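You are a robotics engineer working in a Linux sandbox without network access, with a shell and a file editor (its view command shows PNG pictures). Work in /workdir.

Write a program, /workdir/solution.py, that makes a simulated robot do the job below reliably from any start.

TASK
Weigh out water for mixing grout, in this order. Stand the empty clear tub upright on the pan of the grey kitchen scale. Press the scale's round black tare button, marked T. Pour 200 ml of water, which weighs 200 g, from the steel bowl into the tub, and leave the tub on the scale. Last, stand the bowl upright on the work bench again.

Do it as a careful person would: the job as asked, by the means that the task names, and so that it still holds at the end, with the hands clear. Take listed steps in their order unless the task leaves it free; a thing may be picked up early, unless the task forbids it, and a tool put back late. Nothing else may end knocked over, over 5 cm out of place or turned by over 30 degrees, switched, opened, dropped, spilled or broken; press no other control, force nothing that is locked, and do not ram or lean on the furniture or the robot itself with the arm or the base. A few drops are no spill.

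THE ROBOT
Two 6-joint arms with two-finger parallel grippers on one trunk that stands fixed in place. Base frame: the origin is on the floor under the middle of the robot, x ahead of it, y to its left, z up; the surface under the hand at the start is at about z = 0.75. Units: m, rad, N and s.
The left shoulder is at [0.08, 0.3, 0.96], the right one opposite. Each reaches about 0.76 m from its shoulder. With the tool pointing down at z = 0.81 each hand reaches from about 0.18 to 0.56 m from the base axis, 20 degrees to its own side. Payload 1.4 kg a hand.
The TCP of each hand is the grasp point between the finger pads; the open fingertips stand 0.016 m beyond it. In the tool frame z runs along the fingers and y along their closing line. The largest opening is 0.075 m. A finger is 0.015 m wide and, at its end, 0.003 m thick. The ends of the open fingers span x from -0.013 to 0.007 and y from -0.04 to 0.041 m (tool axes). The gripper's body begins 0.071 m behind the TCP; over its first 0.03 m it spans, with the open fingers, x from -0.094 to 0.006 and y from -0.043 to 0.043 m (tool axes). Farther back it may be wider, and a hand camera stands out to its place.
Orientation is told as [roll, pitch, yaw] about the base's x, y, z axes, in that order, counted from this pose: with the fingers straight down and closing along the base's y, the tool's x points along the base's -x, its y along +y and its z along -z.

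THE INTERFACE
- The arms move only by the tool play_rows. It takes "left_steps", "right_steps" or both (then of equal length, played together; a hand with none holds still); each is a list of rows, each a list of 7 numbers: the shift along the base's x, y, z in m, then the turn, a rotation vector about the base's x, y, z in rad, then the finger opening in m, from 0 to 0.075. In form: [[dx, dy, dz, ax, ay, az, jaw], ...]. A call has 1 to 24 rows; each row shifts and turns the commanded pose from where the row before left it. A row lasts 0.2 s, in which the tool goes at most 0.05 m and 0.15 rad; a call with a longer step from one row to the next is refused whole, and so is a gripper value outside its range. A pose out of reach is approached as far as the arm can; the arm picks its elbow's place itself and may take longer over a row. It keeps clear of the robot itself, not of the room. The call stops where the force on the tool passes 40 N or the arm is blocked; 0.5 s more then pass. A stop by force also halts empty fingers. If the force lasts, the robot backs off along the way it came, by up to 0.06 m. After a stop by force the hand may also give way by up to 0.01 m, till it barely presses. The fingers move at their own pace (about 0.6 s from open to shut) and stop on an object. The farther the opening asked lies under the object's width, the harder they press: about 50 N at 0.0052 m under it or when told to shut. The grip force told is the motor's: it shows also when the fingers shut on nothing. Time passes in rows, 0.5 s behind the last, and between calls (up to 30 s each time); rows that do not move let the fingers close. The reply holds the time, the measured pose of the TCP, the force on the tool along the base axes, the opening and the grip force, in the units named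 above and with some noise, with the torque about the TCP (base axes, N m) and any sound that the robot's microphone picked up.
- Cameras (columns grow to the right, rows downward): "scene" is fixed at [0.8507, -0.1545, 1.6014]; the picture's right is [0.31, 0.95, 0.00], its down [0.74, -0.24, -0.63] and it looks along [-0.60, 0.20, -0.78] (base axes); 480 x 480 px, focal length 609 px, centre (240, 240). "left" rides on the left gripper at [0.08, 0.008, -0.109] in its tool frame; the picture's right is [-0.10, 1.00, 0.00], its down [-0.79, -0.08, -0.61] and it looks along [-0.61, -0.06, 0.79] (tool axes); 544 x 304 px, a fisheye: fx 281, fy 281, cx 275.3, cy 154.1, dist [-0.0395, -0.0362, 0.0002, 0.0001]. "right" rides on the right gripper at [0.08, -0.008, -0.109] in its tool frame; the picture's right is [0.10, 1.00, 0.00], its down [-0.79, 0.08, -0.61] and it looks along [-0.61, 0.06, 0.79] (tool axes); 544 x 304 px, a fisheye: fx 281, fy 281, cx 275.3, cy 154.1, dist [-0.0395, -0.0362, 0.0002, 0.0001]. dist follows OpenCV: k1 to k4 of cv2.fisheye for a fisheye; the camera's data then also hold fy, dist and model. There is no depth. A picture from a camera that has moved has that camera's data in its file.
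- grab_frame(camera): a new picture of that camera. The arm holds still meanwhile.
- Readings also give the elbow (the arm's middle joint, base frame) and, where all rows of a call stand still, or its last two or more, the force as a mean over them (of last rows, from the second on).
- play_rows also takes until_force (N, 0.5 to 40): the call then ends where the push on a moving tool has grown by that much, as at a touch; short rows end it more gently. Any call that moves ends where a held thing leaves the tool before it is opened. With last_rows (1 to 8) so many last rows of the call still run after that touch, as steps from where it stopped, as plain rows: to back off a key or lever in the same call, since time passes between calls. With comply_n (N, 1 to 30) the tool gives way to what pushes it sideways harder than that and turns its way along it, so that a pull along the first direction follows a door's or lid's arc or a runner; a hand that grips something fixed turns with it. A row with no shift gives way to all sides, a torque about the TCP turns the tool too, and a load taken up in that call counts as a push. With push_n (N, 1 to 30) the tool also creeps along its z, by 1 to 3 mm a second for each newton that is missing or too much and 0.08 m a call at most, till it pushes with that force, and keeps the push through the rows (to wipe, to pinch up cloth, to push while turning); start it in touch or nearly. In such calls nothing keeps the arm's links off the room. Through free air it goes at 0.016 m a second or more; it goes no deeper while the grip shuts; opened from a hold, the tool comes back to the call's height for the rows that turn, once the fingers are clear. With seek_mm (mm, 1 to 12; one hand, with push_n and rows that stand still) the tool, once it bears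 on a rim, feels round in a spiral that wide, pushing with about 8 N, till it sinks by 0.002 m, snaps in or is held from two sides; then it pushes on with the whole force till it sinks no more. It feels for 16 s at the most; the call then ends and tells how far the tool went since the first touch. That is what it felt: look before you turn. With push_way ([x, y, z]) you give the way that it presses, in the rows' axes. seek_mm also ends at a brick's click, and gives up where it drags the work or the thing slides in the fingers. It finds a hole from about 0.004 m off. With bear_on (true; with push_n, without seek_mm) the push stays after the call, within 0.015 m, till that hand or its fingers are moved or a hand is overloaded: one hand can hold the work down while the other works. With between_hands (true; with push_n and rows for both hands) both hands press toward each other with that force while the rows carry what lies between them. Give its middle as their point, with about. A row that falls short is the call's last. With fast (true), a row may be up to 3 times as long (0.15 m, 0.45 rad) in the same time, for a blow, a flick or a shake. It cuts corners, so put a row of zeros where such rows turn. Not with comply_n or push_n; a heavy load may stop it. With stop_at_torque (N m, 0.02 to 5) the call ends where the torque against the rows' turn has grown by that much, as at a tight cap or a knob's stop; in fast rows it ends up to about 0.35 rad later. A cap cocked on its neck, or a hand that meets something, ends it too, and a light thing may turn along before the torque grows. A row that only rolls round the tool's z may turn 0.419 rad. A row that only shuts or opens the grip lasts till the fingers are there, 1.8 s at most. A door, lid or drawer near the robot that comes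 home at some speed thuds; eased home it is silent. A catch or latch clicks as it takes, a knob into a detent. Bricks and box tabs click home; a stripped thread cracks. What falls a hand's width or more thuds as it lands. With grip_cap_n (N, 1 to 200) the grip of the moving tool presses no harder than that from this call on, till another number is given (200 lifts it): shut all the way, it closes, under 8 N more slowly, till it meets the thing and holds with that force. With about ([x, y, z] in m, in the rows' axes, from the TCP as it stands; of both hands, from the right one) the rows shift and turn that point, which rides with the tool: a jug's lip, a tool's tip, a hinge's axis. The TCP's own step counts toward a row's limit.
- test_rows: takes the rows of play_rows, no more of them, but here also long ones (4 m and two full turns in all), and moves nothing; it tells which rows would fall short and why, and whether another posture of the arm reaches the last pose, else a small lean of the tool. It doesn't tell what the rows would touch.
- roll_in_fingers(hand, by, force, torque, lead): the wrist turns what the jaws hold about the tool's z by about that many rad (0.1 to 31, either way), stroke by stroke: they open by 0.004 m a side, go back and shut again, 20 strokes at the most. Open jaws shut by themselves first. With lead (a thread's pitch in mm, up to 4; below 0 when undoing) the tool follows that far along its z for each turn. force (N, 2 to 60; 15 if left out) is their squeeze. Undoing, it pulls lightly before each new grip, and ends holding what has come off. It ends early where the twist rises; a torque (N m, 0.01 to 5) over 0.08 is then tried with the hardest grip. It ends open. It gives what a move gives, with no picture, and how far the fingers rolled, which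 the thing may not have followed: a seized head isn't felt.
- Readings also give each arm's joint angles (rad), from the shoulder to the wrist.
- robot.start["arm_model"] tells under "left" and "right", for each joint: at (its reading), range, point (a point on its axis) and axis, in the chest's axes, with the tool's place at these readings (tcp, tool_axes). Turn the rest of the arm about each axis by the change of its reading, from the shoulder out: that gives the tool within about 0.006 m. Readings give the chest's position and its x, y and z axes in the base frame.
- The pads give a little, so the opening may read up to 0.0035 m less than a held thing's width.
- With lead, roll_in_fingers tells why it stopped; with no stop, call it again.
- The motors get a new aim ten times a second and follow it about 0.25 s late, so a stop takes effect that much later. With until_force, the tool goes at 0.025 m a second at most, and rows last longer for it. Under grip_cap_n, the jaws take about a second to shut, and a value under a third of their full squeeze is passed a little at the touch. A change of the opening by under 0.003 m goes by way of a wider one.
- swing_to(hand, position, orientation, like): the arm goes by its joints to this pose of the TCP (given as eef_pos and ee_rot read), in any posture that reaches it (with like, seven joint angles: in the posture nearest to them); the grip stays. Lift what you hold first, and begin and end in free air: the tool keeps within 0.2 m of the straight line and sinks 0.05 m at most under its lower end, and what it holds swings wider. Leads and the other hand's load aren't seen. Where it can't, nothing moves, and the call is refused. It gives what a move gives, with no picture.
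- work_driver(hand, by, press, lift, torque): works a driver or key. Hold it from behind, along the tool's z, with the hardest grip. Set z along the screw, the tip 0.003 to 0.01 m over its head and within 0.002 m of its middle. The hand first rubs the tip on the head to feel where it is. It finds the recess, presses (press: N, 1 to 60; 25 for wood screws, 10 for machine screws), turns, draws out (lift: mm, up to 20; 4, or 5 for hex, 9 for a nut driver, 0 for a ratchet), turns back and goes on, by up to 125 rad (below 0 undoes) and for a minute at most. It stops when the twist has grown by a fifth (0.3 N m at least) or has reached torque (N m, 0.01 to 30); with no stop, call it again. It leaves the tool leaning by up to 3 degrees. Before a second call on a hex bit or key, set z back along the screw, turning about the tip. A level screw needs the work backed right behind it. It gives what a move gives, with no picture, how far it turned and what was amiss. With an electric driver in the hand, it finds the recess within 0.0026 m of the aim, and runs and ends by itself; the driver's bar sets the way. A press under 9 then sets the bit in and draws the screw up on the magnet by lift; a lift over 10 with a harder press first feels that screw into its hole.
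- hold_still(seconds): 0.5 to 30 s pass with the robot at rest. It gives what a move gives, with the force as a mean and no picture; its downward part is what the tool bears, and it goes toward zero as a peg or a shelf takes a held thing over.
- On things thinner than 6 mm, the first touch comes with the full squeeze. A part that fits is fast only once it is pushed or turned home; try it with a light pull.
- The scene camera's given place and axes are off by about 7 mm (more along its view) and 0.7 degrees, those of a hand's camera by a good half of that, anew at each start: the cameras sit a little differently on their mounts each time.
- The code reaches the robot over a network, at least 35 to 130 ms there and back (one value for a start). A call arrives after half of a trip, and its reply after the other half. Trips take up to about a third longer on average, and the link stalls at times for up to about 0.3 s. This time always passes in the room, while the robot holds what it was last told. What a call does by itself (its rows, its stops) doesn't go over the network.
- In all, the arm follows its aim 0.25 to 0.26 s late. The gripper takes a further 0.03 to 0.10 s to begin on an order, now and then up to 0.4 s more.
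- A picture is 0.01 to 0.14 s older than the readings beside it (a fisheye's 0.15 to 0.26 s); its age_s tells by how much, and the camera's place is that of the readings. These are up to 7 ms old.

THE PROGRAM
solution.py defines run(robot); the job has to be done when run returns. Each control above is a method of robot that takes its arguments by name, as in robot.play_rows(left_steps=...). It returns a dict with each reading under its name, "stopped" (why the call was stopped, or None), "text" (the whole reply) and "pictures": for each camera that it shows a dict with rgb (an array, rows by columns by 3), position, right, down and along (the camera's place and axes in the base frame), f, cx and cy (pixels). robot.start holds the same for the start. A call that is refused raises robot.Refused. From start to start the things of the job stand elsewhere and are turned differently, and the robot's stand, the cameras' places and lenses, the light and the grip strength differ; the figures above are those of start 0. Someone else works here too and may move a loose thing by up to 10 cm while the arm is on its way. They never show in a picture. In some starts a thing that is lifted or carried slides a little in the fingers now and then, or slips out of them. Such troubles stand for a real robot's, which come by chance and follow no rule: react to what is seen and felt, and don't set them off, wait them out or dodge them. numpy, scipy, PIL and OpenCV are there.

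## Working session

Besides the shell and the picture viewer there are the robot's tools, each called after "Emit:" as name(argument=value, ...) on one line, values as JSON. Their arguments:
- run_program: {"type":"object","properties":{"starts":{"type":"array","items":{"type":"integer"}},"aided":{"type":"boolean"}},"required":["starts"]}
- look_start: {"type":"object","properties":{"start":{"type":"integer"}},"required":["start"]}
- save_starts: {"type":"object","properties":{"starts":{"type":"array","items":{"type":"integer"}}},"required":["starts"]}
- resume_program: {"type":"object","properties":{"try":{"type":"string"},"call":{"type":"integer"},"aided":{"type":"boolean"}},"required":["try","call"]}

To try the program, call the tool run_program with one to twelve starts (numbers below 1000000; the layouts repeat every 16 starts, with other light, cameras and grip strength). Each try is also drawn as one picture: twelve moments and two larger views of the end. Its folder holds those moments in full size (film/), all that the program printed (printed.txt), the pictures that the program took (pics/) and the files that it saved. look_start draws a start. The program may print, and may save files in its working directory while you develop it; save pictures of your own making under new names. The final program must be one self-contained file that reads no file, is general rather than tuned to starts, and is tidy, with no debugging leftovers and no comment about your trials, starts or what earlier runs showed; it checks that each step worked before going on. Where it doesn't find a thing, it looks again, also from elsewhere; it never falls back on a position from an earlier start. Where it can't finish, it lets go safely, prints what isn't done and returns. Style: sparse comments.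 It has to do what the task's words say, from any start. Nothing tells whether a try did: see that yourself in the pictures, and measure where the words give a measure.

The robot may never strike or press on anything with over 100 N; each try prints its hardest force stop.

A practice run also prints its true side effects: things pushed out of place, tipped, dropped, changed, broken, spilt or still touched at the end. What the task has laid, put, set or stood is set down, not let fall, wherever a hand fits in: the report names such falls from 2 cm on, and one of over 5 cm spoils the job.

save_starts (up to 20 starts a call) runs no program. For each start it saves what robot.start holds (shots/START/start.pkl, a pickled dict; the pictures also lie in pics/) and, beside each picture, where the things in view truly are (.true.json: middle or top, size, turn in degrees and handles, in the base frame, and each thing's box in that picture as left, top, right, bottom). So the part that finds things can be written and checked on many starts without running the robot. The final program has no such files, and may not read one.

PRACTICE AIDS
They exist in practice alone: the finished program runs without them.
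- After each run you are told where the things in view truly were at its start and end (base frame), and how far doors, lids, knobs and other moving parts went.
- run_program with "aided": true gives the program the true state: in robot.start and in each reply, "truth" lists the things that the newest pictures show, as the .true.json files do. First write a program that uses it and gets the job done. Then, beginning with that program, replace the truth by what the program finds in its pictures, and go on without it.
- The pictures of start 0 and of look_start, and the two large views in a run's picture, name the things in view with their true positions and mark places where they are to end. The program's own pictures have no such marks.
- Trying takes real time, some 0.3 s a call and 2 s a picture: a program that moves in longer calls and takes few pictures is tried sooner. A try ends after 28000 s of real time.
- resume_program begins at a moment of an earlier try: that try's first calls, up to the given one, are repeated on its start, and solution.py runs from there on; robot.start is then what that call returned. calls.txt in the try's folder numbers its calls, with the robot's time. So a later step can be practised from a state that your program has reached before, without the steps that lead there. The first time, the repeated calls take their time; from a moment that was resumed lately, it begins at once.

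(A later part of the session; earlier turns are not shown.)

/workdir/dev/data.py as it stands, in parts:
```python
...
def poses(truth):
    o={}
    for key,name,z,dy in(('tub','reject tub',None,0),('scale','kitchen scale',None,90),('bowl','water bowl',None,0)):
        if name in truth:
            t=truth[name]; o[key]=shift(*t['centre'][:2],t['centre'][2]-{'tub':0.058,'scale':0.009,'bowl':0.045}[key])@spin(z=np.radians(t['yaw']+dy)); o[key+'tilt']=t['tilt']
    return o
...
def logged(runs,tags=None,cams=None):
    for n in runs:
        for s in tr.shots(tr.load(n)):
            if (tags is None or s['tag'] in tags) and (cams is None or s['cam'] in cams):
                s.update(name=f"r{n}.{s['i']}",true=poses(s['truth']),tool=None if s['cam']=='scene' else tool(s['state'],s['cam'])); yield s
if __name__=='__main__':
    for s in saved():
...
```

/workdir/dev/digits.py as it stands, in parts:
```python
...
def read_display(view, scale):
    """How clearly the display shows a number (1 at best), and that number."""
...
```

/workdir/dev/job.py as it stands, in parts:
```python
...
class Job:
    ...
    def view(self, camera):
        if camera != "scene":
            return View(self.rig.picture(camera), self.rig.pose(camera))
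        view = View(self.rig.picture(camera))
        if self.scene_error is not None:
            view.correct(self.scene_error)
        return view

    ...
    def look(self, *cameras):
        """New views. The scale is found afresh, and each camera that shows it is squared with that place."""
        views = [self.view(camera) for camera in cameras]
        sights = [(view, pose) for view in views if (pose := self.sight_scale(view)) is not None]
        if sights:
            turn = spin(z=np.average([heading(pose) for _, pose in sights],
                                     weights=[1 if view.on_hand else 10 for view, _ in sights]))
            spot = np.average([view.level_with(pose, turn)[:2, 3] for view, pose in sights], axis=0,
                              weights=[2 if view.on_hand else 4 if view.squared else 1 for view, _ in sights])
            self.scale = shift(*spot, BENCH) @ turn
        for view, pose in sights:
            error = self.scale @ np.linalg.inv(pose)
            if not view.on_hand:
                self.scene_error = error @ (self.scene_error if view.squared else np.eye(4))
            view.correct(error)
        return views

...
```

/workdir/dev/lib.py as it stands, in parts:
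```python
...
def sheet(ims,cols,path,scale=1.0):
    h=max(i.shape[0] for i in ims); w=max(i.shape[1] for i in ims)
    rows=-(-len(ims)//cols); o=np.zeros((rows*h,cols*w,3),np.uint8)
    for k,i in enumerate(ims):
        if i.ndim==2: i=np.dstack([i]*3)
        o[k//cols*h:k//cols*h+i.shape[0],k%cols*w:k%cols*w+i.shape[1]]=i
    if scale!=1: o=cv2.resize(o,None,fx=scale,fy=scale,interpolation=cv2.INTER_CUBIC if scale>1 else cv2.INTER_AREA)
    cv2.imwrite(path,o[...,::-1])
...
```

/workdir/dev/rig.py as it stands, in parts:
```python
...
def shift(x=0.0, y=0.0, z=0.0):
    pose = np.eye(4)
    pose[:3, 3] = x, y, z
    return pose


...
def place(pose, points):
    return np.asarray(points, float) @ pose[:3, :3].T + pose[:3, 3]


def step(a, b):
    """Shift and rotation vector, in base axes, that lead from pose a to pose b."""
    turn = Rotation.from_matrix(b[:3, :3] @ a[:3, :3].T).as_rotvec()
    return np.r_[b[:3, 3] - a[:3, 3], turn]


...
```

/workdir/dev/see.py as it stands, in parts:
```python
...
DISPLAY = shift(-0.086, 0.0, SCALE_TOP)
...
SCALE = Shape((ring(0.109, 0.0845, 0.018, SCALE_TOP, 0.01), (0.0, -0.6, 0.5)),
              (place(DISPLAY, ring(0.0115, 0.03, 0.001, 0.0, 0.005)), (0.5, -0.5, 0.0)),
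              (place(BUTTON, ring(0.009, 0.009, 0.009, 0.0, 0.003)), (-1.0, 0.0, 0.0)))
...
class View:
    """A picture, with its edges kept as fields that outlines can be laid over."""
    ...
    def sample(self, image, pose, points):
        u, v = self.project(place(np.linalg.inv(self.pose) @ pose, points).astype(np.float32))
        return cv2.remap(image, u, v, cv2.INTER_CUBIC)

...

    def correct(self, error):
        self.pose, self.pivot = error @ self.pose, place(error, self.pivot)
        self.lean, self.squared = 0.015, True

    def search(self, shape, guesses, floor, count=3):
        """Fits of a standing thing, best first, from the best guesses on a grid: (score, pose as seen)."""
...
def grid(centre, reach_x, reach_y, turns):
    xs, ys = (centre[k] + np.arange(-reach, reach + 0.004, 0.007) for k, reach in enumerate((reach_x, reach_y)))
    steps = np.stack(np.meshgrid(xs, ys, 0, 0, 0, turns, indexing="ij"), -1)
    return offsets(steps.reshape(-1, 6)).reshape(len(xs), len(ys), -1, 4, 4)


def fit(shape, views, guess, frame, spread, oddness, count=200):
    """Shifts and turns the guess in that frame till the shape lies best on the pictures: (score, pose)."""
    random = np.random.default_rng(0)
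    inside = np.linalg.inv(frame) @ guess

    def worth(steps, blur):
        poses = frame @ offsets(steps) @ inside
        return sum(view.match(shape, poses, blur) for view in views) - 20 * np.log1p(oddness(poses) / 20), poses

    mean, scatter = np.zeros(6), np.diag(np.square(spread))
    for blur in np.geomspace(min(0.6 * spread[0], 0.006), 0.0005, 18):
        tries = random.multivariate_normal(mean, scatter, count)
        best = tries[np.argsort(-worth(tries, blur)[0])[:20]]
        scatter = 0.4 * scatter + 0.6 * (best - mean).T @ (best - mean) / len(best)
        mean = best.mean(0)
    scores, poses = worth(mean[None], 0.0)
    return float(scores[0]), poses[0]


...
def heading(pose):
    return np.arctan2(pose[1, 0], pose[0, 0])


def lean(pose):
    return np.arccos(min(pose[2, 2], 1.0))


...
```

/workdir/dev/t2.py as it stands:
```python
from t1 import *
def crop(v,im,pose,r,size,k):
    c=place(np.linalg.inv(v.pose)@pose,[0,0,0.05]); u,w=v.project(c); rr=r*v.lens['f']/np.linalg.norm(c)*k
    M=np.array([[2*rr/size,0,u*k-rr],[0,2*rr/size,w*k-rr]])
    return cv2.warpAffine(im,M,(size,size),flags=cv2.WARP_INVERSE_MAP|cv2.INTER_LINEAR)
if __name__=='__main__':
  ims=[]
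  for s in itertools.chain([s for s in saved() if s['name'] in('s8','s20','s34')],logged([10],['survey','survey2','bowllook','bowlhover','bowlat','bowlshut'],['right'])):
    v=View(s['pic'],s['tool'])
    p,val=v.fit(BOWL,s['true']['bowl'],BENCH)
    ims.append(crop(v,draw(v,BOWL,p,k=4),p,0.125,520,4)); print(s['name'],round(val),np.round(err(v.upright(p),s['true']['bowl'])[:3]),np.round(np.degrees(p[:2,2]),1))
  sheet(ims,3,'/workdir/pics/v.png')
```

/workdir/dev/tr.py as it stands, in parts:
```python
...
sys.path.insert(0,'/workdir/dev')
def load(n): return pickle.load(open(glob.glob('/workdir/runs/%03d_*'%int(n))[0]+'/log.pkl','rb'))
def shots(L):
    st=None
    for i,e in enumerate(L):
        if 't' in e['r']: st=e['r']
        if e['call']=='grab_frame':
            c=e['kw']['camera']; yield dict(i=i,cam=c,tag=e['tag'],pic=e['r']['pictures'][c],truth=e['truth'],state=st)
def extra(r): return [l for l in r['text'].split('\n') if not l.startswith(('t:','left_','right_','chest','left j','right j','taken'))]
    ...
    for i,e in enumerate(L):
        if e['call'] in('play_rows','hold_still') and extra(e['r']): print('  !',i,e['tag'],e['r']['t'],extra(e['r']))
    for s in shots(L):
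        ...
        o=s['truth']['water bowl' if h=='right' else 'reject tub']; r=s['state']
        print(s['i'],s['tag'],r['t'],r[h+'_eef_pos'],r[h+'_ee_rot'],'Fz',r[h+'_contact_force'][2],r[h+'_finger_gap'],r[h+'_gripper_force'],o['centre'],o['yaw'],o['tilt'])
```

View /workdir/pics/v.png

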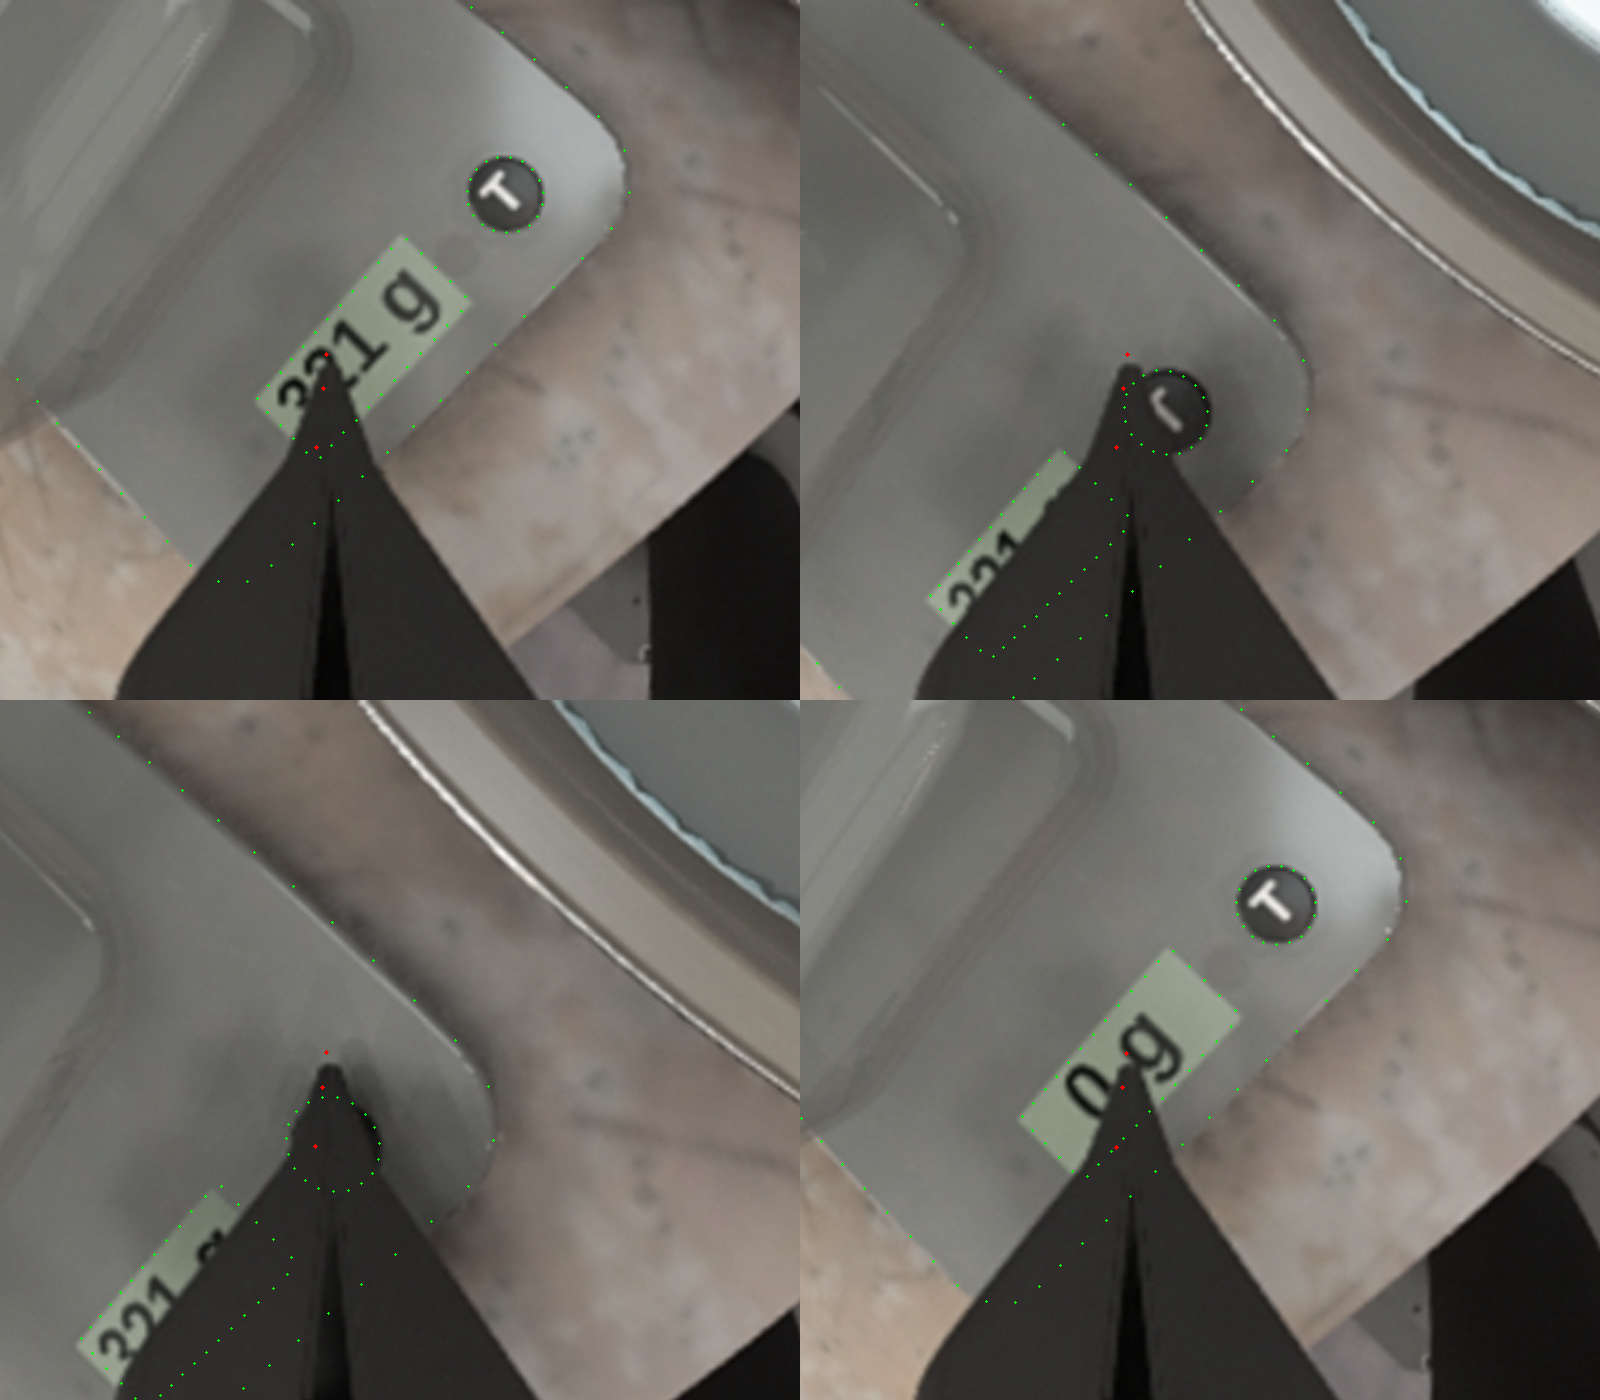

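```bash
cd /workdir/dev; python3 - <<'E'
s=open('see.py').read()
s=s.replace('''    def correct(self, error):
        self.pose, self.pivot = error @ self.pose, place(error, self.pivot)
''','''    def square(self, error, landmark):
        """Takes out the camera's error as it showed at the landmark."""
        self.pose, self.pivot = error @ self.pose, landmark[:3, 3]
''')
open('see.py','w').write(s)
s=open('job.py').read()
s=s.replace("view.correct(self.scene_error)","view.square(self.scene_error, self.scale)").replace("view.correct(error)","view.square(error, self.scale)")
open('job.py','w').write(s)
E
python3 t11.py | grep -v '^  '
cat > rep.py <<'E'
from data import *
from see import *
import job
def e(p,t,mod=np.pi): 
    d=(p-t)[:3,3]*1000; return '(%d %d %d %d°)'%(*np.round(d),round(np.degrees((heading(p)-heading(t)+mod/2)%mod-mod/2))) if mod else '(%d %d %d)'%tuple(np.round(d))
def report(n,full=False):
    L=tr.load(n); t=0; sc=[]; W=[]; tag=''; prev={}
    for i,x in enumerate(L):
        T=poses(x['truth'])
        if x['call']!='note':
            tag=x['tag']; t=x['r'].get('t',t)
            if x['call'] in('play_rows','hold_still') and tr.extra(x['r']): print('  !',i,t,tag,[l[:150] for l in tr.extra(x['r'])])
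            if 'right_finger_gap' in x['r']: st=x['r']
            continue
        w=x['what']; k=x['tag']; short=tag.replace('.look','').replace('.view','').replace('stand_tub.','').replace('add_water.','')
        if k=='scale': sc.append('%s %d%s'%(w[0][5],w[1],e(w[2],T['scale']) if full and 'scale' in T else ''))
        elif k=='find':
            key='bowl' if 'bowl' in tag or 'water' in tag else 'tub'
            print(i,t,short,'| scale',*sc,'|',key,[v[5:] for v in w[0]],[f[:2] for f in w[1]],*['%d%s'%(s,e(p,T[key],np.pi if key=='tub' else 0) if key in T else np.round(p[:2,3],3)) for s,p,_ in w[2]],'at',*( [np.round(T[key][:2,3],3),T[key+'tilt']] if key in T else [])); sc=[]
        elif k=='held':
            key='bowl' if 'water' in tag else 'tub'; h=up(0.045 if key=='bowl' else 0.058)
            print(i,t,short,'| scale',*sc,'| held',[v[5:] for v in w[0]],round(w[1]),*(['err',e(w[2]@h,T[key]@h,np.pi if key=='tub' else 0),'lean %d true %d'%(np.degrees(lean(w[2])),T[key+'tilt'])] if key in T else []),'vs expected',np.round(step(w[3],w[2])*[1000,1000,1000,57,57,57]).astype(int),'gap',st[('right' if key=='bowl' else 'left')+'_finger_gap']); sc=[]
        elif k=='grams': print(i,t,short,'| scale',*sc,'| grams',[(round(a,2),b) for a,b in w[1]]); sc=[]
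        elif k=='display': print(i,t,'display',*sc,round(w[1],2),w[2]); sc=[]
        elif k=='weigh': W.append((t,w[3],w[2],w[1]))
        else: print(i,t,k,w)
    if W: print('pour t %.0f-%.0f, worst likeness %.2f:'%(W[0][0],W[-1][0],min(w[3] for w in W)),*['%d@%.3f'%(w[2],w[1]) if j%3==0 or j>len(W)-4 else w[2] for j,w in enumerate(W)])
    print('end',t,'calls',sum(x['call']!='note' for x in L),'pictures',sum(x['call']=='grab_frame' for x in L))
def up(z): return shift(z=z)
if __name__=='__main__':
    for n in sys.argv[1:]:
        if n.isdigit(): print('==',glob.glob('/workdir/runs/%03d_*'%int(n))[0][14:]); report(n,'f' in sys.argv)
E
sed -i "s/if 't' in e\['r'\]: st=e\['r'\]/if 'left_eef_pos' in e['r']: st=e['r']/" tr.py
```

```text
scale (array([4., 8., 0.]), np.float64(0.0))
tub (array([4., 8., 0.]), np.float64(0.0))
bowl (array([5., 9., 0.]), np.float64(0.0))
held (array([2., 7., 5.]), np.float64(0.5)) 2
held (array([2., 7., 8.]), np.float64(0.7)) 2
held (array([1., 7., 8.]), np.float64(0.8)) 2
held (array([-5., 17.,  4.]), np.float64(5.6)) 4
tub (array([-1.,  4.,  0.]), np.float64(0.0)) 321
button (array([-9., 11.,  2.]), np.float64(0.0))
bowl (array([-1.,  7.,  0.]), np.float64(0.0))
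held (array([-1.,  3., 14.]), np.float64(4.0)) 4
```

Emit:
run_program(starts=[1,5], aided=true)

```text
start 1: the program ran to its end; ended at 208 s after 174 calls; force stops 0; side effects: none; picture: runs/012_start1/film.png
truly, at the start (base frame, m): reject tub middle [0.35, 0.229, 0.808], turned -119.0 degrees; kitchen scale pan top [0.438, -0.02, 0.768], turned -90.0 degrees; kitchen scale tare button middle [0.334, -0.075, 0.769], slid to -0.0 (shut 0.0, open 0.002); water bowl middle [0.354, -0.302, 0.795], turned -131.0 degrees; work bench top [0.598, 0.187, 0.75], turned -90.0 degrees; sponge middle [0.565, -0.375, 0.766]; mosaic sample board middle [0.595, -0.205, 0.756], turned -90.0 degrees; marble chip middle [0.515, -0.1, 0.752], turned 120.0 degrees; red cover mould middle [0.668, 0.285, 0.754], turned -90.0 degrees; kitchen scale middle [0.42, -0.02, 0.759], turned -90.0 degrees; marble chip middle [0.725, -0.235, 0.752], turned -20.0 degrees; marble tile middle [0.637, 0.539, 0.756], turned 97.0 degrees; marble tile middle [0.631, 0.59, 0.756], turned 7.0 degrees; marble tile middle [0.688, 0.545, 0.756], turned 97.0 degrees; marble tile middle [0.625, 0.641, 0.756], turned -83.0 degrees; marble tile middle [0.681, 0.596, 0.756], turned 97.0 degrees
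truly, at the end (base frame, m): reject tub middle [0.447, -0.029, 0.826], turned -90.0 degrees; kitchen scale pan top [0.438, -0.02, 0.768], turned -90.0 degrees; kitchen scale tare button middle [0.334, -0.075, 0.769], slid to -0.0 (shut 0.0, open 0.002); water bowl middle [0.351, -0.302, 0.795], turned -126.0 degrees; work bench top [0.598, 0.187, 0.75], turned -90.0 degrees; kitchen scale middle [0.42, -0.02, 0.759], turned -90.0 degrees; red cover mould middle [0.668, 0.285, 0.754], turned -90.0 degrees; sponge middle [0.565, -0.375, 0.766]; mosaic sample board middle [0.595, -0.205, 0.756], turned -90.0 degrees
truly, parts that move: kitchen scale tare button slides from 0 (shut) to 2 (open) mm: -0 at the start, -0 to 0.9 on the way, -0 at the end
The scale shows 208 g.

start 5: the program ran to its end; ended at 212 s after 181 calls; force stops 0; side effects: none; picture: runs/012_start5/film.png
truly, at the start (base frame, m): reject tub middle [0.388, 0.177, 0.808], turned 55.0 degrees; kitchen scale pan top [0.488, -0.07, 0.768], turned -90.0 degrees; kitchen scale tare button middle [0.384, -0.125, 0.769], slid to -0.0 (shut 0.0, open 0.002); water bowl middle [0.441, -0.415, 0.795], turned -93.0 degrees; work bench top [0.648, 0.137, 0.75], turned -90.0 degrees; kitchen scale middle [0.47, -0.07, 0.759], turned -90.0 degrees; sponge middle [0.615, -0.425, 0.766]; mosaic sample board middle [0.645, -0.255, 0.756], turned -90.0 degrees; red cover mould middle [0.718, 0.235, 0.754], turned -90.0 degrees; marble tile middle [0.687, 0.489, 0.756], turned 97.0 degrees; marble tile middle [0.681, 0.54, 0.756], turned 7.0 degrees; marble chip middle [0.775, -0.285, 0.752], turned -20.0 degrees; marble tile middle [0.738, 0.495, 0.756], turned 97.0 degrees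; marble tile middle [0.675, 0.591, 0.756], turned -83.0 degrees; marble tile middle [0.731, 0.546, 0.756], turned 97.0 degrees
truly, at the end (base frame, m): reject tub middle [0.496, -0.077, 0.826], turned 91.0 degrees; kitchen scale pan top [0.488, -0.07, 0.768], turned -90.0 degrees; kitchen scale tare button middle [0.384, -0.125, 0.769], slid to -0.0 (shut 0.0, open 0.002); water bowl middle [0.43, -0.42, 0.795], turned -83.0 degrees; work bench top [0.648, 0.137, 0.75], turned -90.0 degrees; kitchen scale middle [0.47, -0.07, 0.759], turned -90.0 degrees; sponge middle [0.615, -0.425, 0.766]; mosaic sample board middle [0.645, -0.255, 0.756], turned -90.0 degrees; red cover mould middle [0.718, 0.235, 0.754], turned -90.0 degrees
truly, parts that move: kitchen scale tare button slides from 0 (shut) to 2 (open) mm: -0 at the start, -0 to 1.1 on the way, -0 at the end
The scale shows 210 g.
```

```bash
cd /workdir/dev; ls ../runs; python3 - <<'E'
import re
s=open('tr.py').read()
s=s.replace("def load(n): return pickle.load(open(glob.glob('/workdir/runs/%03d_*'%int(n))[0]+'/log.pkl','rb'))","""def names(n):
    n=str(n); a,_,b=n.partition('.'); return sorted(glob.glob('/workdir/runs/%03d_%s'%(int(a),'start'+b if b else '*')),key=lambda d:int(d.split('start')[-1]))
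def load(n): return pickle.load(open((n if str(n).startswith('/') else names(n)[0])+'/log.pkl','rb'))""")
open('tr.py','w').write(s)
s=open('rep.py').read()
s=s[:s.index("if __name__")]+"""if __name__=='__main__':
    for n in sys.argv[1:]:
        if n[0].isdigit():
            for d in tr.names(n): print('==',d[14:]); report(d,'f' in sys.argv)
"""
open('rep.py','w').write(s)
s=open('data.py').read()
s=s.replace("""    for n in runs:
        for s in tr.shots(tr.load(n)):""","""    for d in [d for n in runs for d in tr.names(n)]:
        n=d[14:].lstrip('0').replace('_start','.')
        for s in tr.shots(tr.load(d)):""").replace('f"r{n}.{s[\'i\']}"','f"{n}:{s[\'i\']}"').replace("s['tag'] in tags)","any(t==s['tag'] or t in s['tag'].split('.') for t in tags))")
open('data.py','w').write(s)
E
python3 rep.py 12 f
```

```text
002_start0
003_start3
004_start3
005_start3
006_start3
007_start0
008_start9
009_start0
010_start0
012_start1
012_start5
== 012_start1
9 3.3 survey | scale s 131(-3 16 -4 0°) l 114(-44 -6 -1 -6°) r 127(1 -1 2 -4°) | tub ['scene3', 'left4', 'right5'] [[128, 75], [86, 58], [114, 86]] 127(2 8 1 -1°) 86(1 4 -6 0°) 114(0 14 2 -1°) at [0.35  0.229] 0
16 29.0 carry_tub.reach_tub | scale s 131(-3 7 -2 -1°) r 127(-1 -5 1 -4°) | tub ['scene12', 'right13'] [[103, 57], [108, 78]] 102(2 6 3 -1°) 108(0 8 5 -1°) at [0.35  0.229] 0
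26 42.1 carry_tub.hold | scale s 131(-5 4 -1 -1°) r 127(0 -5 0 -4°) | held ['scene22', 'right23'] 173 err (1 4 4 -3°) lean 2 true 1 vs expected [ 7  2 -2  1 -1  2] gap 0.0155
32 50.4 carry_tub.hold | scale s 76(-6 1 -4 -1°) r 122(0 -4 0 -4°) | held ['scene28', 'right29'] 117 err (-5 0 4 -2°) lean 1 true 1 vs expected [-2 -9  0 -3  0  1] gap 0.0155
45 64.6 stand_tub | scale s 115(-6 1 3 -2°) l 126(-16 0 -4 -6°) r 121(1 -6 1 -4°) | tub ['scene39', 'left40', 'right41'] [[80, 51], [81, 58], [74, 61]] 80(-2 0 0 -2°) 80(-4 -3 -2 -2°) 73(1 5 -3 -3°) at [ 0.447 -0.029] 0
46 64.6 stand_tub | scale | grams [(0.85, 321), (0.94, 321), (0.94, 321)]
  ! 52 84.3 tare.press ['heard: click']
56 87.0 tare | scale r 91(-4 -12 4 -3°) l 86(-16 -1 -4 -6°) | grams [(0.84, 0)]
63 93.9 take_bowl | scale s 118(-3 0 0 -2°) r 126(2 -6 0 -4°) | bowl ['scene59', 'right60'] [[105, 42], [78, 37]] 104(-11 3 2) 78(-17 0 1) at [ 0.354 -0.302] 0
68 100.2 take_bowl | scale | bowl ['right66', 'scene67'] [[86, 43], [99, 33]] 85(-5 6 0) 99(-11 3 1) at [ 0.354 -0.302] 0
75 109.6 bowl_hold.hold | scale s 118(-2 -2 0 -2°) | held ['scene73'] 78 err (-10 4 1) lean 4 true 5 vs expected [-13  -2 -10  -3  -2   3] gap 0.0127
82 121.1 bowl_hold.hold | scale s 118(-2 -2 0 -2°) | held ['scene80'] 73 err (-11 -10 3) lean 2 true 1 vs expected [  0 -17   1  -1  -3   4] gap 0.0127
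88 126.6 display l 124(-16 -2 -2 -6°) 0.97 0
248 194.7 bowl_hold.hold | scale s 121(-1 -2 2 -2°) | held ['scene246'] 87 err (-12 2 -3) lean 3 true 3 vs expected [-1 13 -6  1  2 -3] gap 0.0126
261 207.2 look | scale l 124(-17 0 -3 -6°) r 122(1 -4 0 -4°) s 121(-1 -1 0 -2°) | grams [(0.94, 208), (0.93, 208), (0.82, 208)]
pour t 131-179, worst likeness 0.92: 0@0.300 0 0 0@0.350 0 0 0@0.425 0 0 0@0.500 0 0 0@0.575 2 36 51@0.616 62 70 76@0.626 82 94 107@0.665 121 132 139@0.686 149 157 167@0.710 175 179 183@0.711 186 187 188@0.717 190 192 195@0.728 199 190 190@0.710 190 192 193@0.726 195 196 197@0.737 199 202@0.745 205@0.748 208@0.628
end 207.2 calls 175 pictures 75
== 012_start5
9 3.3 survey | scale s 110(-15 -27 -2 2°) l 107(11 10 5 3°) r 126(-7 -9 -15 -3°) | tub ['scene3', 'left4', 'right5'] [[117, 64], [79, 57], [98, 67]] 117(-12 1 -4 1°) 78(-6 -8 -8 2°) 98(-9 3 2 2°) at [0.388 0.177] 0
16 28.4 carry_tub.reach_tub | scale s 110(-6 2 -3 2°) r 126(-4 -7 -12 -3°) | tub ['scene12', 'right13'] [[115, 114], [99, 70]] 114(-11 3 -4 0°) 99(-8 9 0 0°) at [0.388 0.177] 0
26 41.5 carry_tub.hold | scale s 110(-7 3 -1 1°) r 125(-4 -7 -11 -3°) | held ['scene22', 'right23'] 166 err (-6 5 1 0°) lean 2 true 2 vs expected [-2  3 -5  1  0 -1] gap 0.0149
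32 49.8 carry_tub.hold | scale s 97(-7 3 -2 1°) r 122(-4 -6 -13 -3°) | held ['scene28', 'right29'] 141 err (-4 3 3 -1°) lean 2 true 0 vs expected [ 4 -1  4 -3 -2 -1] gap 0.0149
45 63.9 stand_tub | scale s 95(-4 3 0 0°) l 122(-4 7 1 3°) r 115(-6 -6 -12 -3°) | tub ['scene39', 'left40', 'right41'] [[90, 90], [78, 61], [76, 64]] 89(0 3 5 -1°) 78(-3 2 -3 0°) 76(0 7 -4 1°) at [ 0.496 -0.077] 0
46 63.9 stand_tub | scale | grams [(0.84, 821), (0.96, 321), (0.91, 321)]
  ! 55 87.0 tare.press ['heard: click']
59 89.8 tare | scale r 89(0 -13 -9 -3°) l 115(-4 7 1 3°) | grams [(0.97, 0)]
66 96.3 take_bowl | scale s 100(-4 4 0 0°) r 121(-4 -7 -11 -3°) | bowl ['scene62', 'right63'] [[110, 42], [62, 32]] 109(-6 1 0) 62(1 5 -4) at [ 0.441 -0.415] 0
71 102.5 take_bowl | scale | bowl ['right69', 'scene70'] [[65, 61], [102, 34]] 64(10 10 0) 102(-5 1 0) at [ 0.441 -0.415] 0
78 112.1 bowl_hold.hold | scale s 104(2 2 3 -1°) | held ['scene76'] 84 err (9 8 14) lean 7 true 6 vs expected [ 4 -7  0 -6 -2  0] gap 0.0125
85 124.4 bowl_hold.hold | scale s 101(1 3 -1 0°) | held ['scene83'] 109 err (11 5 13) lean 0 true 1 vs expected [ 4  4  2  0 -1 -2] gap 0.013
91 129.6 display l 102(-5 5 1 3°) 0.96 0
257 199.1 bowl_hold.hold | scale s 99(5 2 3 -1°) | held ['scene255'] 77 err (6 7 11) lean 2 true 2 vs expected [-8 -6 -9 -2  1  2] gap 0.0129
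270 211.4 look | scale l 122(-4 8 1 3°) r 120(-5 -7 -13 -3°) s 95(7 2 2 -1°) | grams [(0.94, 210), (0.93, 210), (0.85, 210)]
pour t 134-183, worst likeness 0.92: 0@0.300 0 0 0@0.350 0 0 0@0.425 0 0 0@0.500 0 0 0@0.575 5 35 50@0.617 63 69 75@0.628 82 92 106@0.668 120 131 138@0.686 149 158 172@0.709 178 185 188@0.699 191 194 196@0.702 199 188 188@0.685 188 188 188@0.703 188 188 190@0.721 192 195 197@0.731 198 198 201@0.742 204@0.745 207@0.747 210@0.627
end 211.4 calls 182 pictures 77
```

```bash
cd /workdir/dev; python3 - <<'E'
from data import *
L=tr.load('12.5')
print(L[-1]['truth']['reject tub'],L[-1]['truth']['water bowl'])
st=None
for i,x in enumerate(L):
    if 'left_eef_pos' in x['r']: st=x['r']
    if x['tag']=='weigh' and x['what'][3]>0.68 or x['tag']=='weigh' and i>200: print(st['t'],x['what'][2],'%.3f'%x['what'][3],st['right_ee_rot'][0],st['right_eef_pos'][2],st['right_contact_force'][2],end=' | ')
E
ls ../runs/012_start5 ../runs/012_start5/film
```

```text
{'name': 'reject tub', 'centre': [0.496, -0.077, 0.826], 'size': [0.176, 0.162, 0.116], 'yaw': 91.0, 'tilt': 0, 'foot_top_z': [0.768, 0.884]} {'name': 'water bowl', 'centre': [0.43, -0.42, 0.795], 'size': [0.19, 0.187, 0.09], 'yaw': -83.0, 'tilt': 0, 'foot_top_z': [0.75, 0.84]}
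154.0 138 0.686 -0.454 1.0371 -4.3 | 154.8 149 0.697 -0.466 1.0392 -6.0 | 155.7 158 0.705 -0.482 1.0406 -3.8 | 156.5 172 0.709 -0.482 1.0406 -5.8 | 157.4 178 0.705 -0.482 1.0407 -7.1 | 158.2 185 0.701 -0.484 1.0437 -7.1 | 159.1 188 0.699 -0.484 1.0438 -5.3 | 159.9 191 0.699 -0.483 1.0438 -5.6 | 160.8 194 0.700 -0.483 1.0439 -5.5 | 161.7 196 0.702 -0.483 1.0441 -7.4 | 162.5 199 0.705 -0.483 1.0442 -7.7 | 167.6 188 0.685 -0.459 1.0434 -1.6 | 168.4 188 0.691 -0.467 1.044 -0.3 | 169.2 188 0.697 -0.473 1.0439 -4.5 | 170.1 188 0.703 -0.473 1.044 -7.2 | 170.9 188 0.709 -0.483 1.0459 -9.4 | 171.8 188 0.715 -0.491 1.0466 -7.8 | 172.7 190 0.721 -0.497 1.0475 -3.8 | 173.5 192 0.725 -0.504 1.0478 -9.2 | 174.4 195 0.728 -0.504 1.0482 -7.5 | 175.2 197 0.731 -0.507 1.0498 -7.8 | 176.1 198 0.733 -0.507 1.0499 -7.9 | 176.9 198 0.737 -0.518 1.0529 -10.8 | 177.8 201 0.742 -0.52 1.0552 -7.4 | 178.7 204 0.745 -0.525 1.0556 -6.1 | 179.5 207 0.747 -0.526 1.0557 -5.5 | 183.2 210 0.627 -0.408 1.0443 -4.6 | ../runs/012_start5:
calls.txt
film
film.png
log.pkl
pics
printed.txt
solution.py

../runs/012_start5/film:
00_0s.png
01_28s.png
02_42s.png
03_60s.png
04_85s.png
05_96s.png
06_110s.png
07_124s.png
08_140s.png
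09_175s.png
10_199s.png
11_212s.png
```

View /workdir/runs/012_start5/film.png

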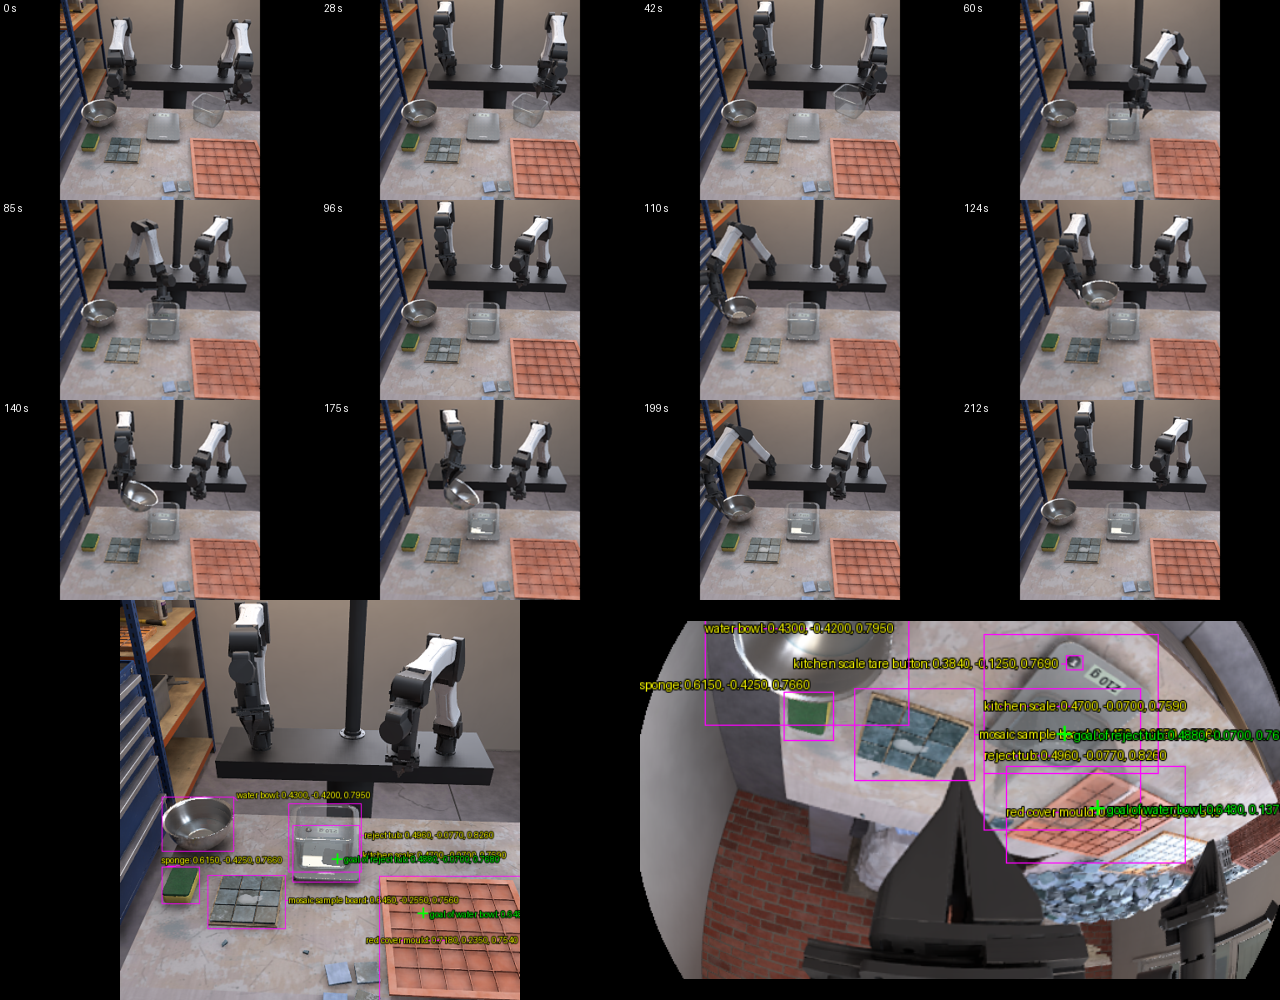

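```bash
cd /workdir/dev; cat > t13.py <<'E'
from t2 import *
from digits import *
X,Y=np.meshgrid((np.arange(128)-63.5)*0.0005,(np.arange(52)-25.5)*0.0005); G=np.dstack([-Y,-X,0*X])
ims=[]; big=[]
for n in sys.argv[1:]:
    p=None; S=list(logged([n],['weigh'],['left']))
    for s in S[-24:]:
        v=View(s['pic'],s['tool'])
        if p is None: p=v.search(SCALE,grid(s['true']['scale'][:2,3],0.04,0.04,[-.1,0,.1]),on_bench)[0][1]
        c=np.clip(cv2.resize(v.sample(v.rgb,p@DISPLAY,G),None,fx=1.4,fy=1.4)*1.2,0,255).astype(np.uint8); c=np.pad(c,((14,0),(0,0),(0,0)))
        cv2.putText(c,'%.1f s  %d'%(s['state']['t'],read_display(v,p)[1]),(2,11),0,0.4,(255,255,0),1); ims.append(c)
    big+=[cv2.resize(np.ascontiguousarray(S[k]['pic']['rgb'][::-1,::-1][:,280:]),None,fx=1.35,fy=1.35) for k in(-24,-17,-16,-3)]
sheet(ims,8,'/workdir/pics/v.png'); a=cv2.imread('/workdir/pics/v.png'); sheet(big[-4:],4,'/workdir/pics/v.png'); b=cv2.imread('/workdir/pics/v.png')
w=max(a.shape[1],b.shape[1]); cv2.imwrite('/workdir/pics/v.png',np.vstack([np.pad(x,((0,0),(0,w-x.shape[1]),(0,0))) for x in(a,b)]))
E
python3 t13.py 12.1 12.5
```

```text
(no output)
```

View /workdir/pics/v.png

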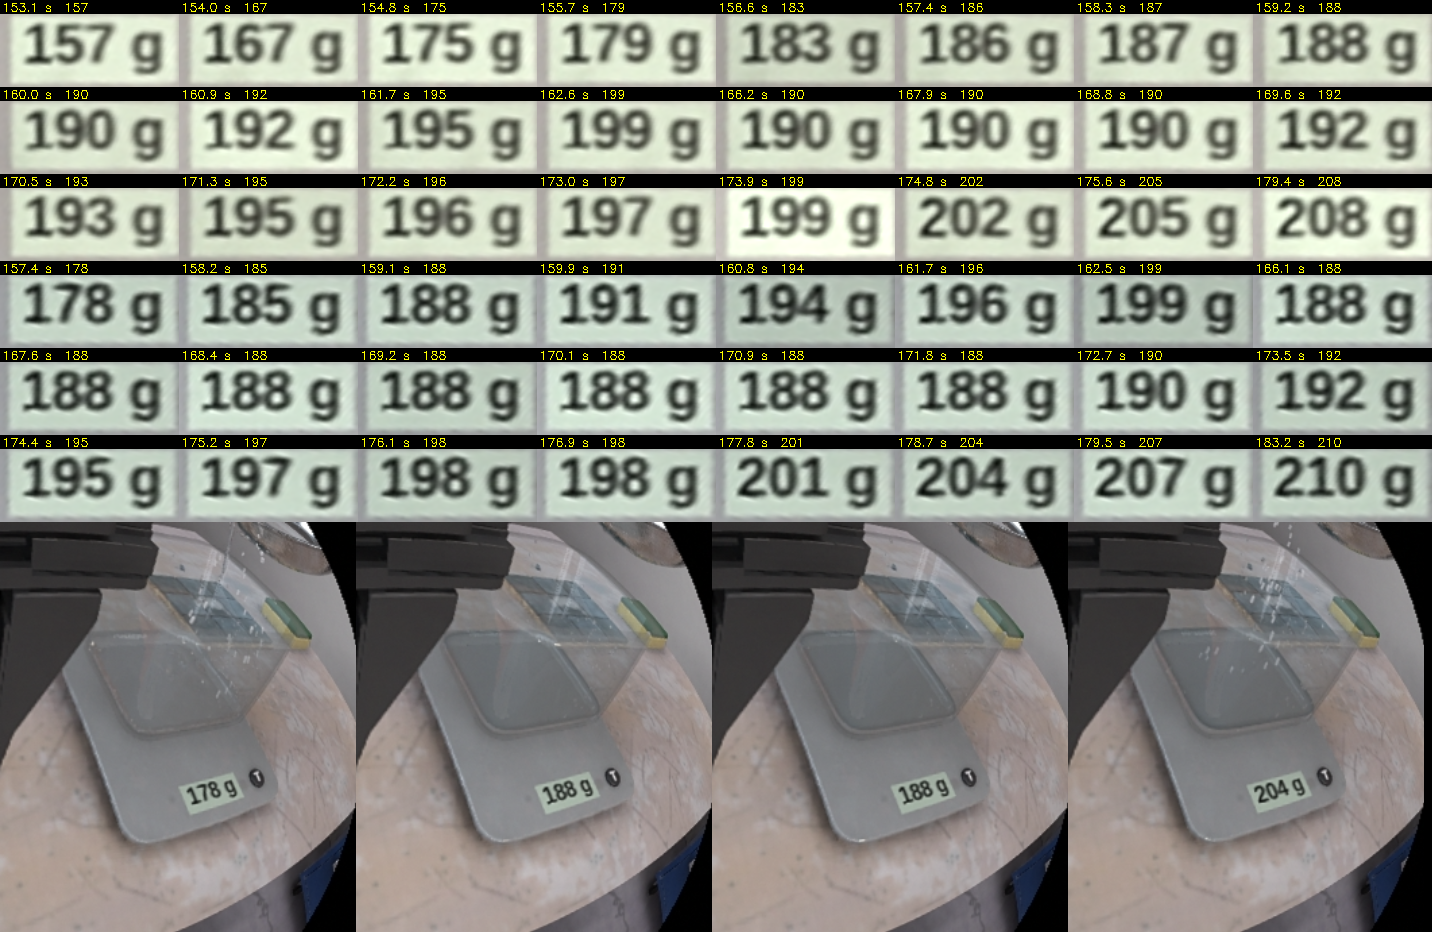

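```bash
cd /workdir/dev; cat > pv.py <<'E'
from t2 import *
ims=[]
for a in sys.argv[2:]:
    n,ii=a.split(':'); L=tr.load(n)
    for i in ii.split(','):
        x=L[int(i)]; c=x['kw']['camera']; im=x['r']['pictures'][c]['rgb'].copy()
        if c!='scene': im=np.ascontiguousarray(im[::-1,::-1])
        cv2.putText(im,f"{n}:{i} {x['tag'][-40:]}",(4,14),0,0.45,(255,255,0),1); ims.append(im)
sheet(ims,int(sys.argv[1]),'/workdir/pics/v.png')
E
python3 pv.py 3 12.1:13,29,54,66,60,50 12.5:69,63,50
```

```text
Traceback (most recent call last):
  File "/workdir/dev/pv.py", line 6, in <module>
    x=L[int(i)]; c=x['kw']['camera']; im=x['r']['pictures'][c]['rgb'].copy()
                   ~~~~~~~^^^^^^^^^^
KeyError: 'camera'
```

View /workdir/pics/v.png

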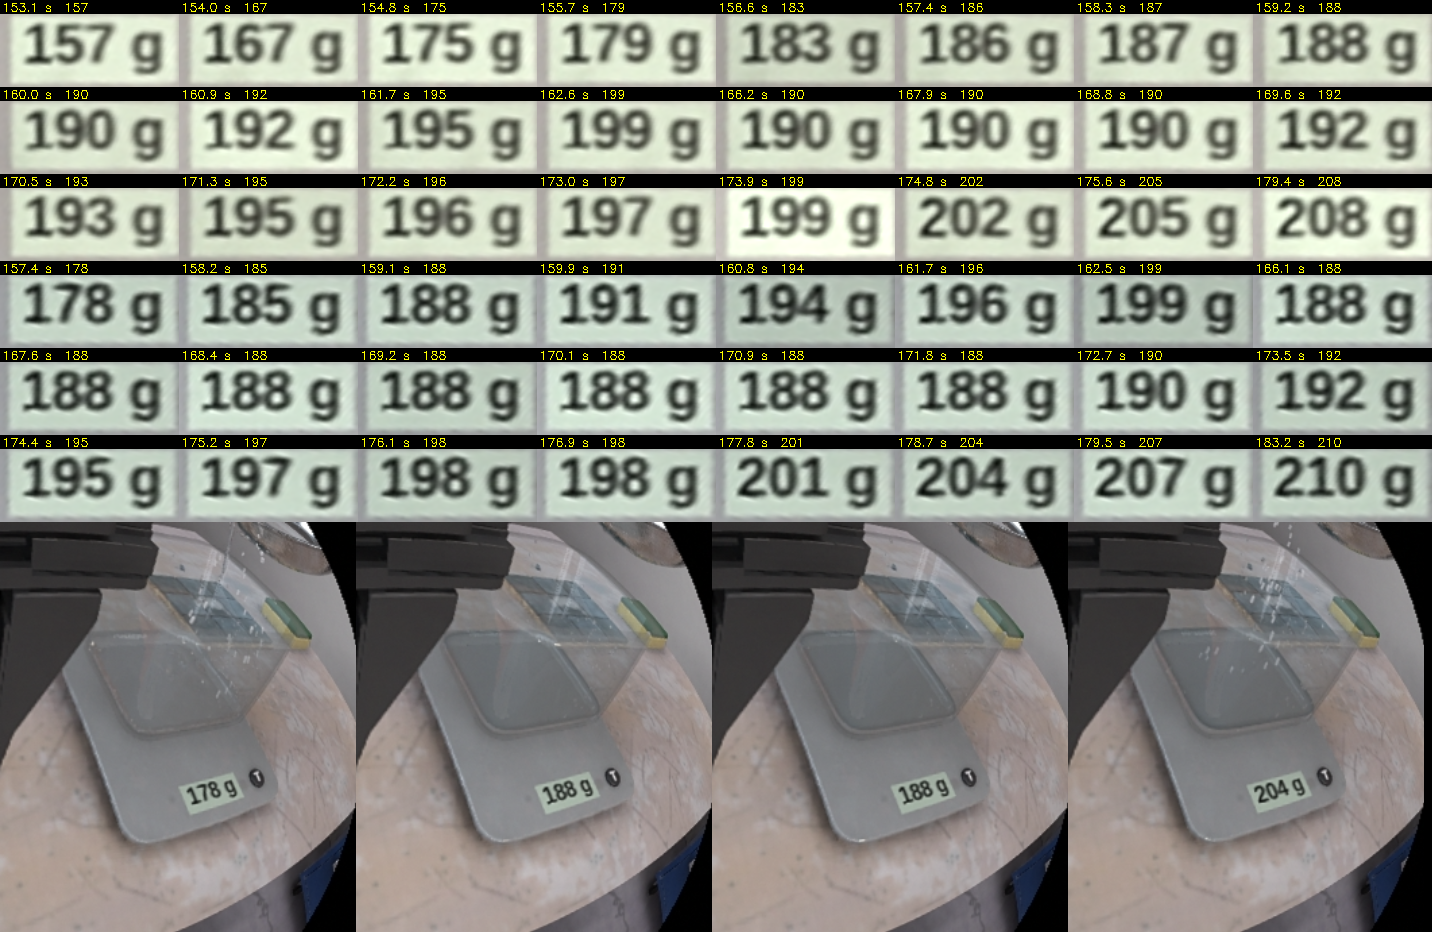

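```bash
cd /workdir/dev; sed -i "s/        x=L\[int(i)\]; /        i=max(k for k in range(int(i)+1) if L[k]['call']=='grab_frame'); x=L[i]; /" pv.py; python3 pv.py 3 12.1:13,29,54,66,60,50 12.5:69,63,50
```

```text
(no output)
```

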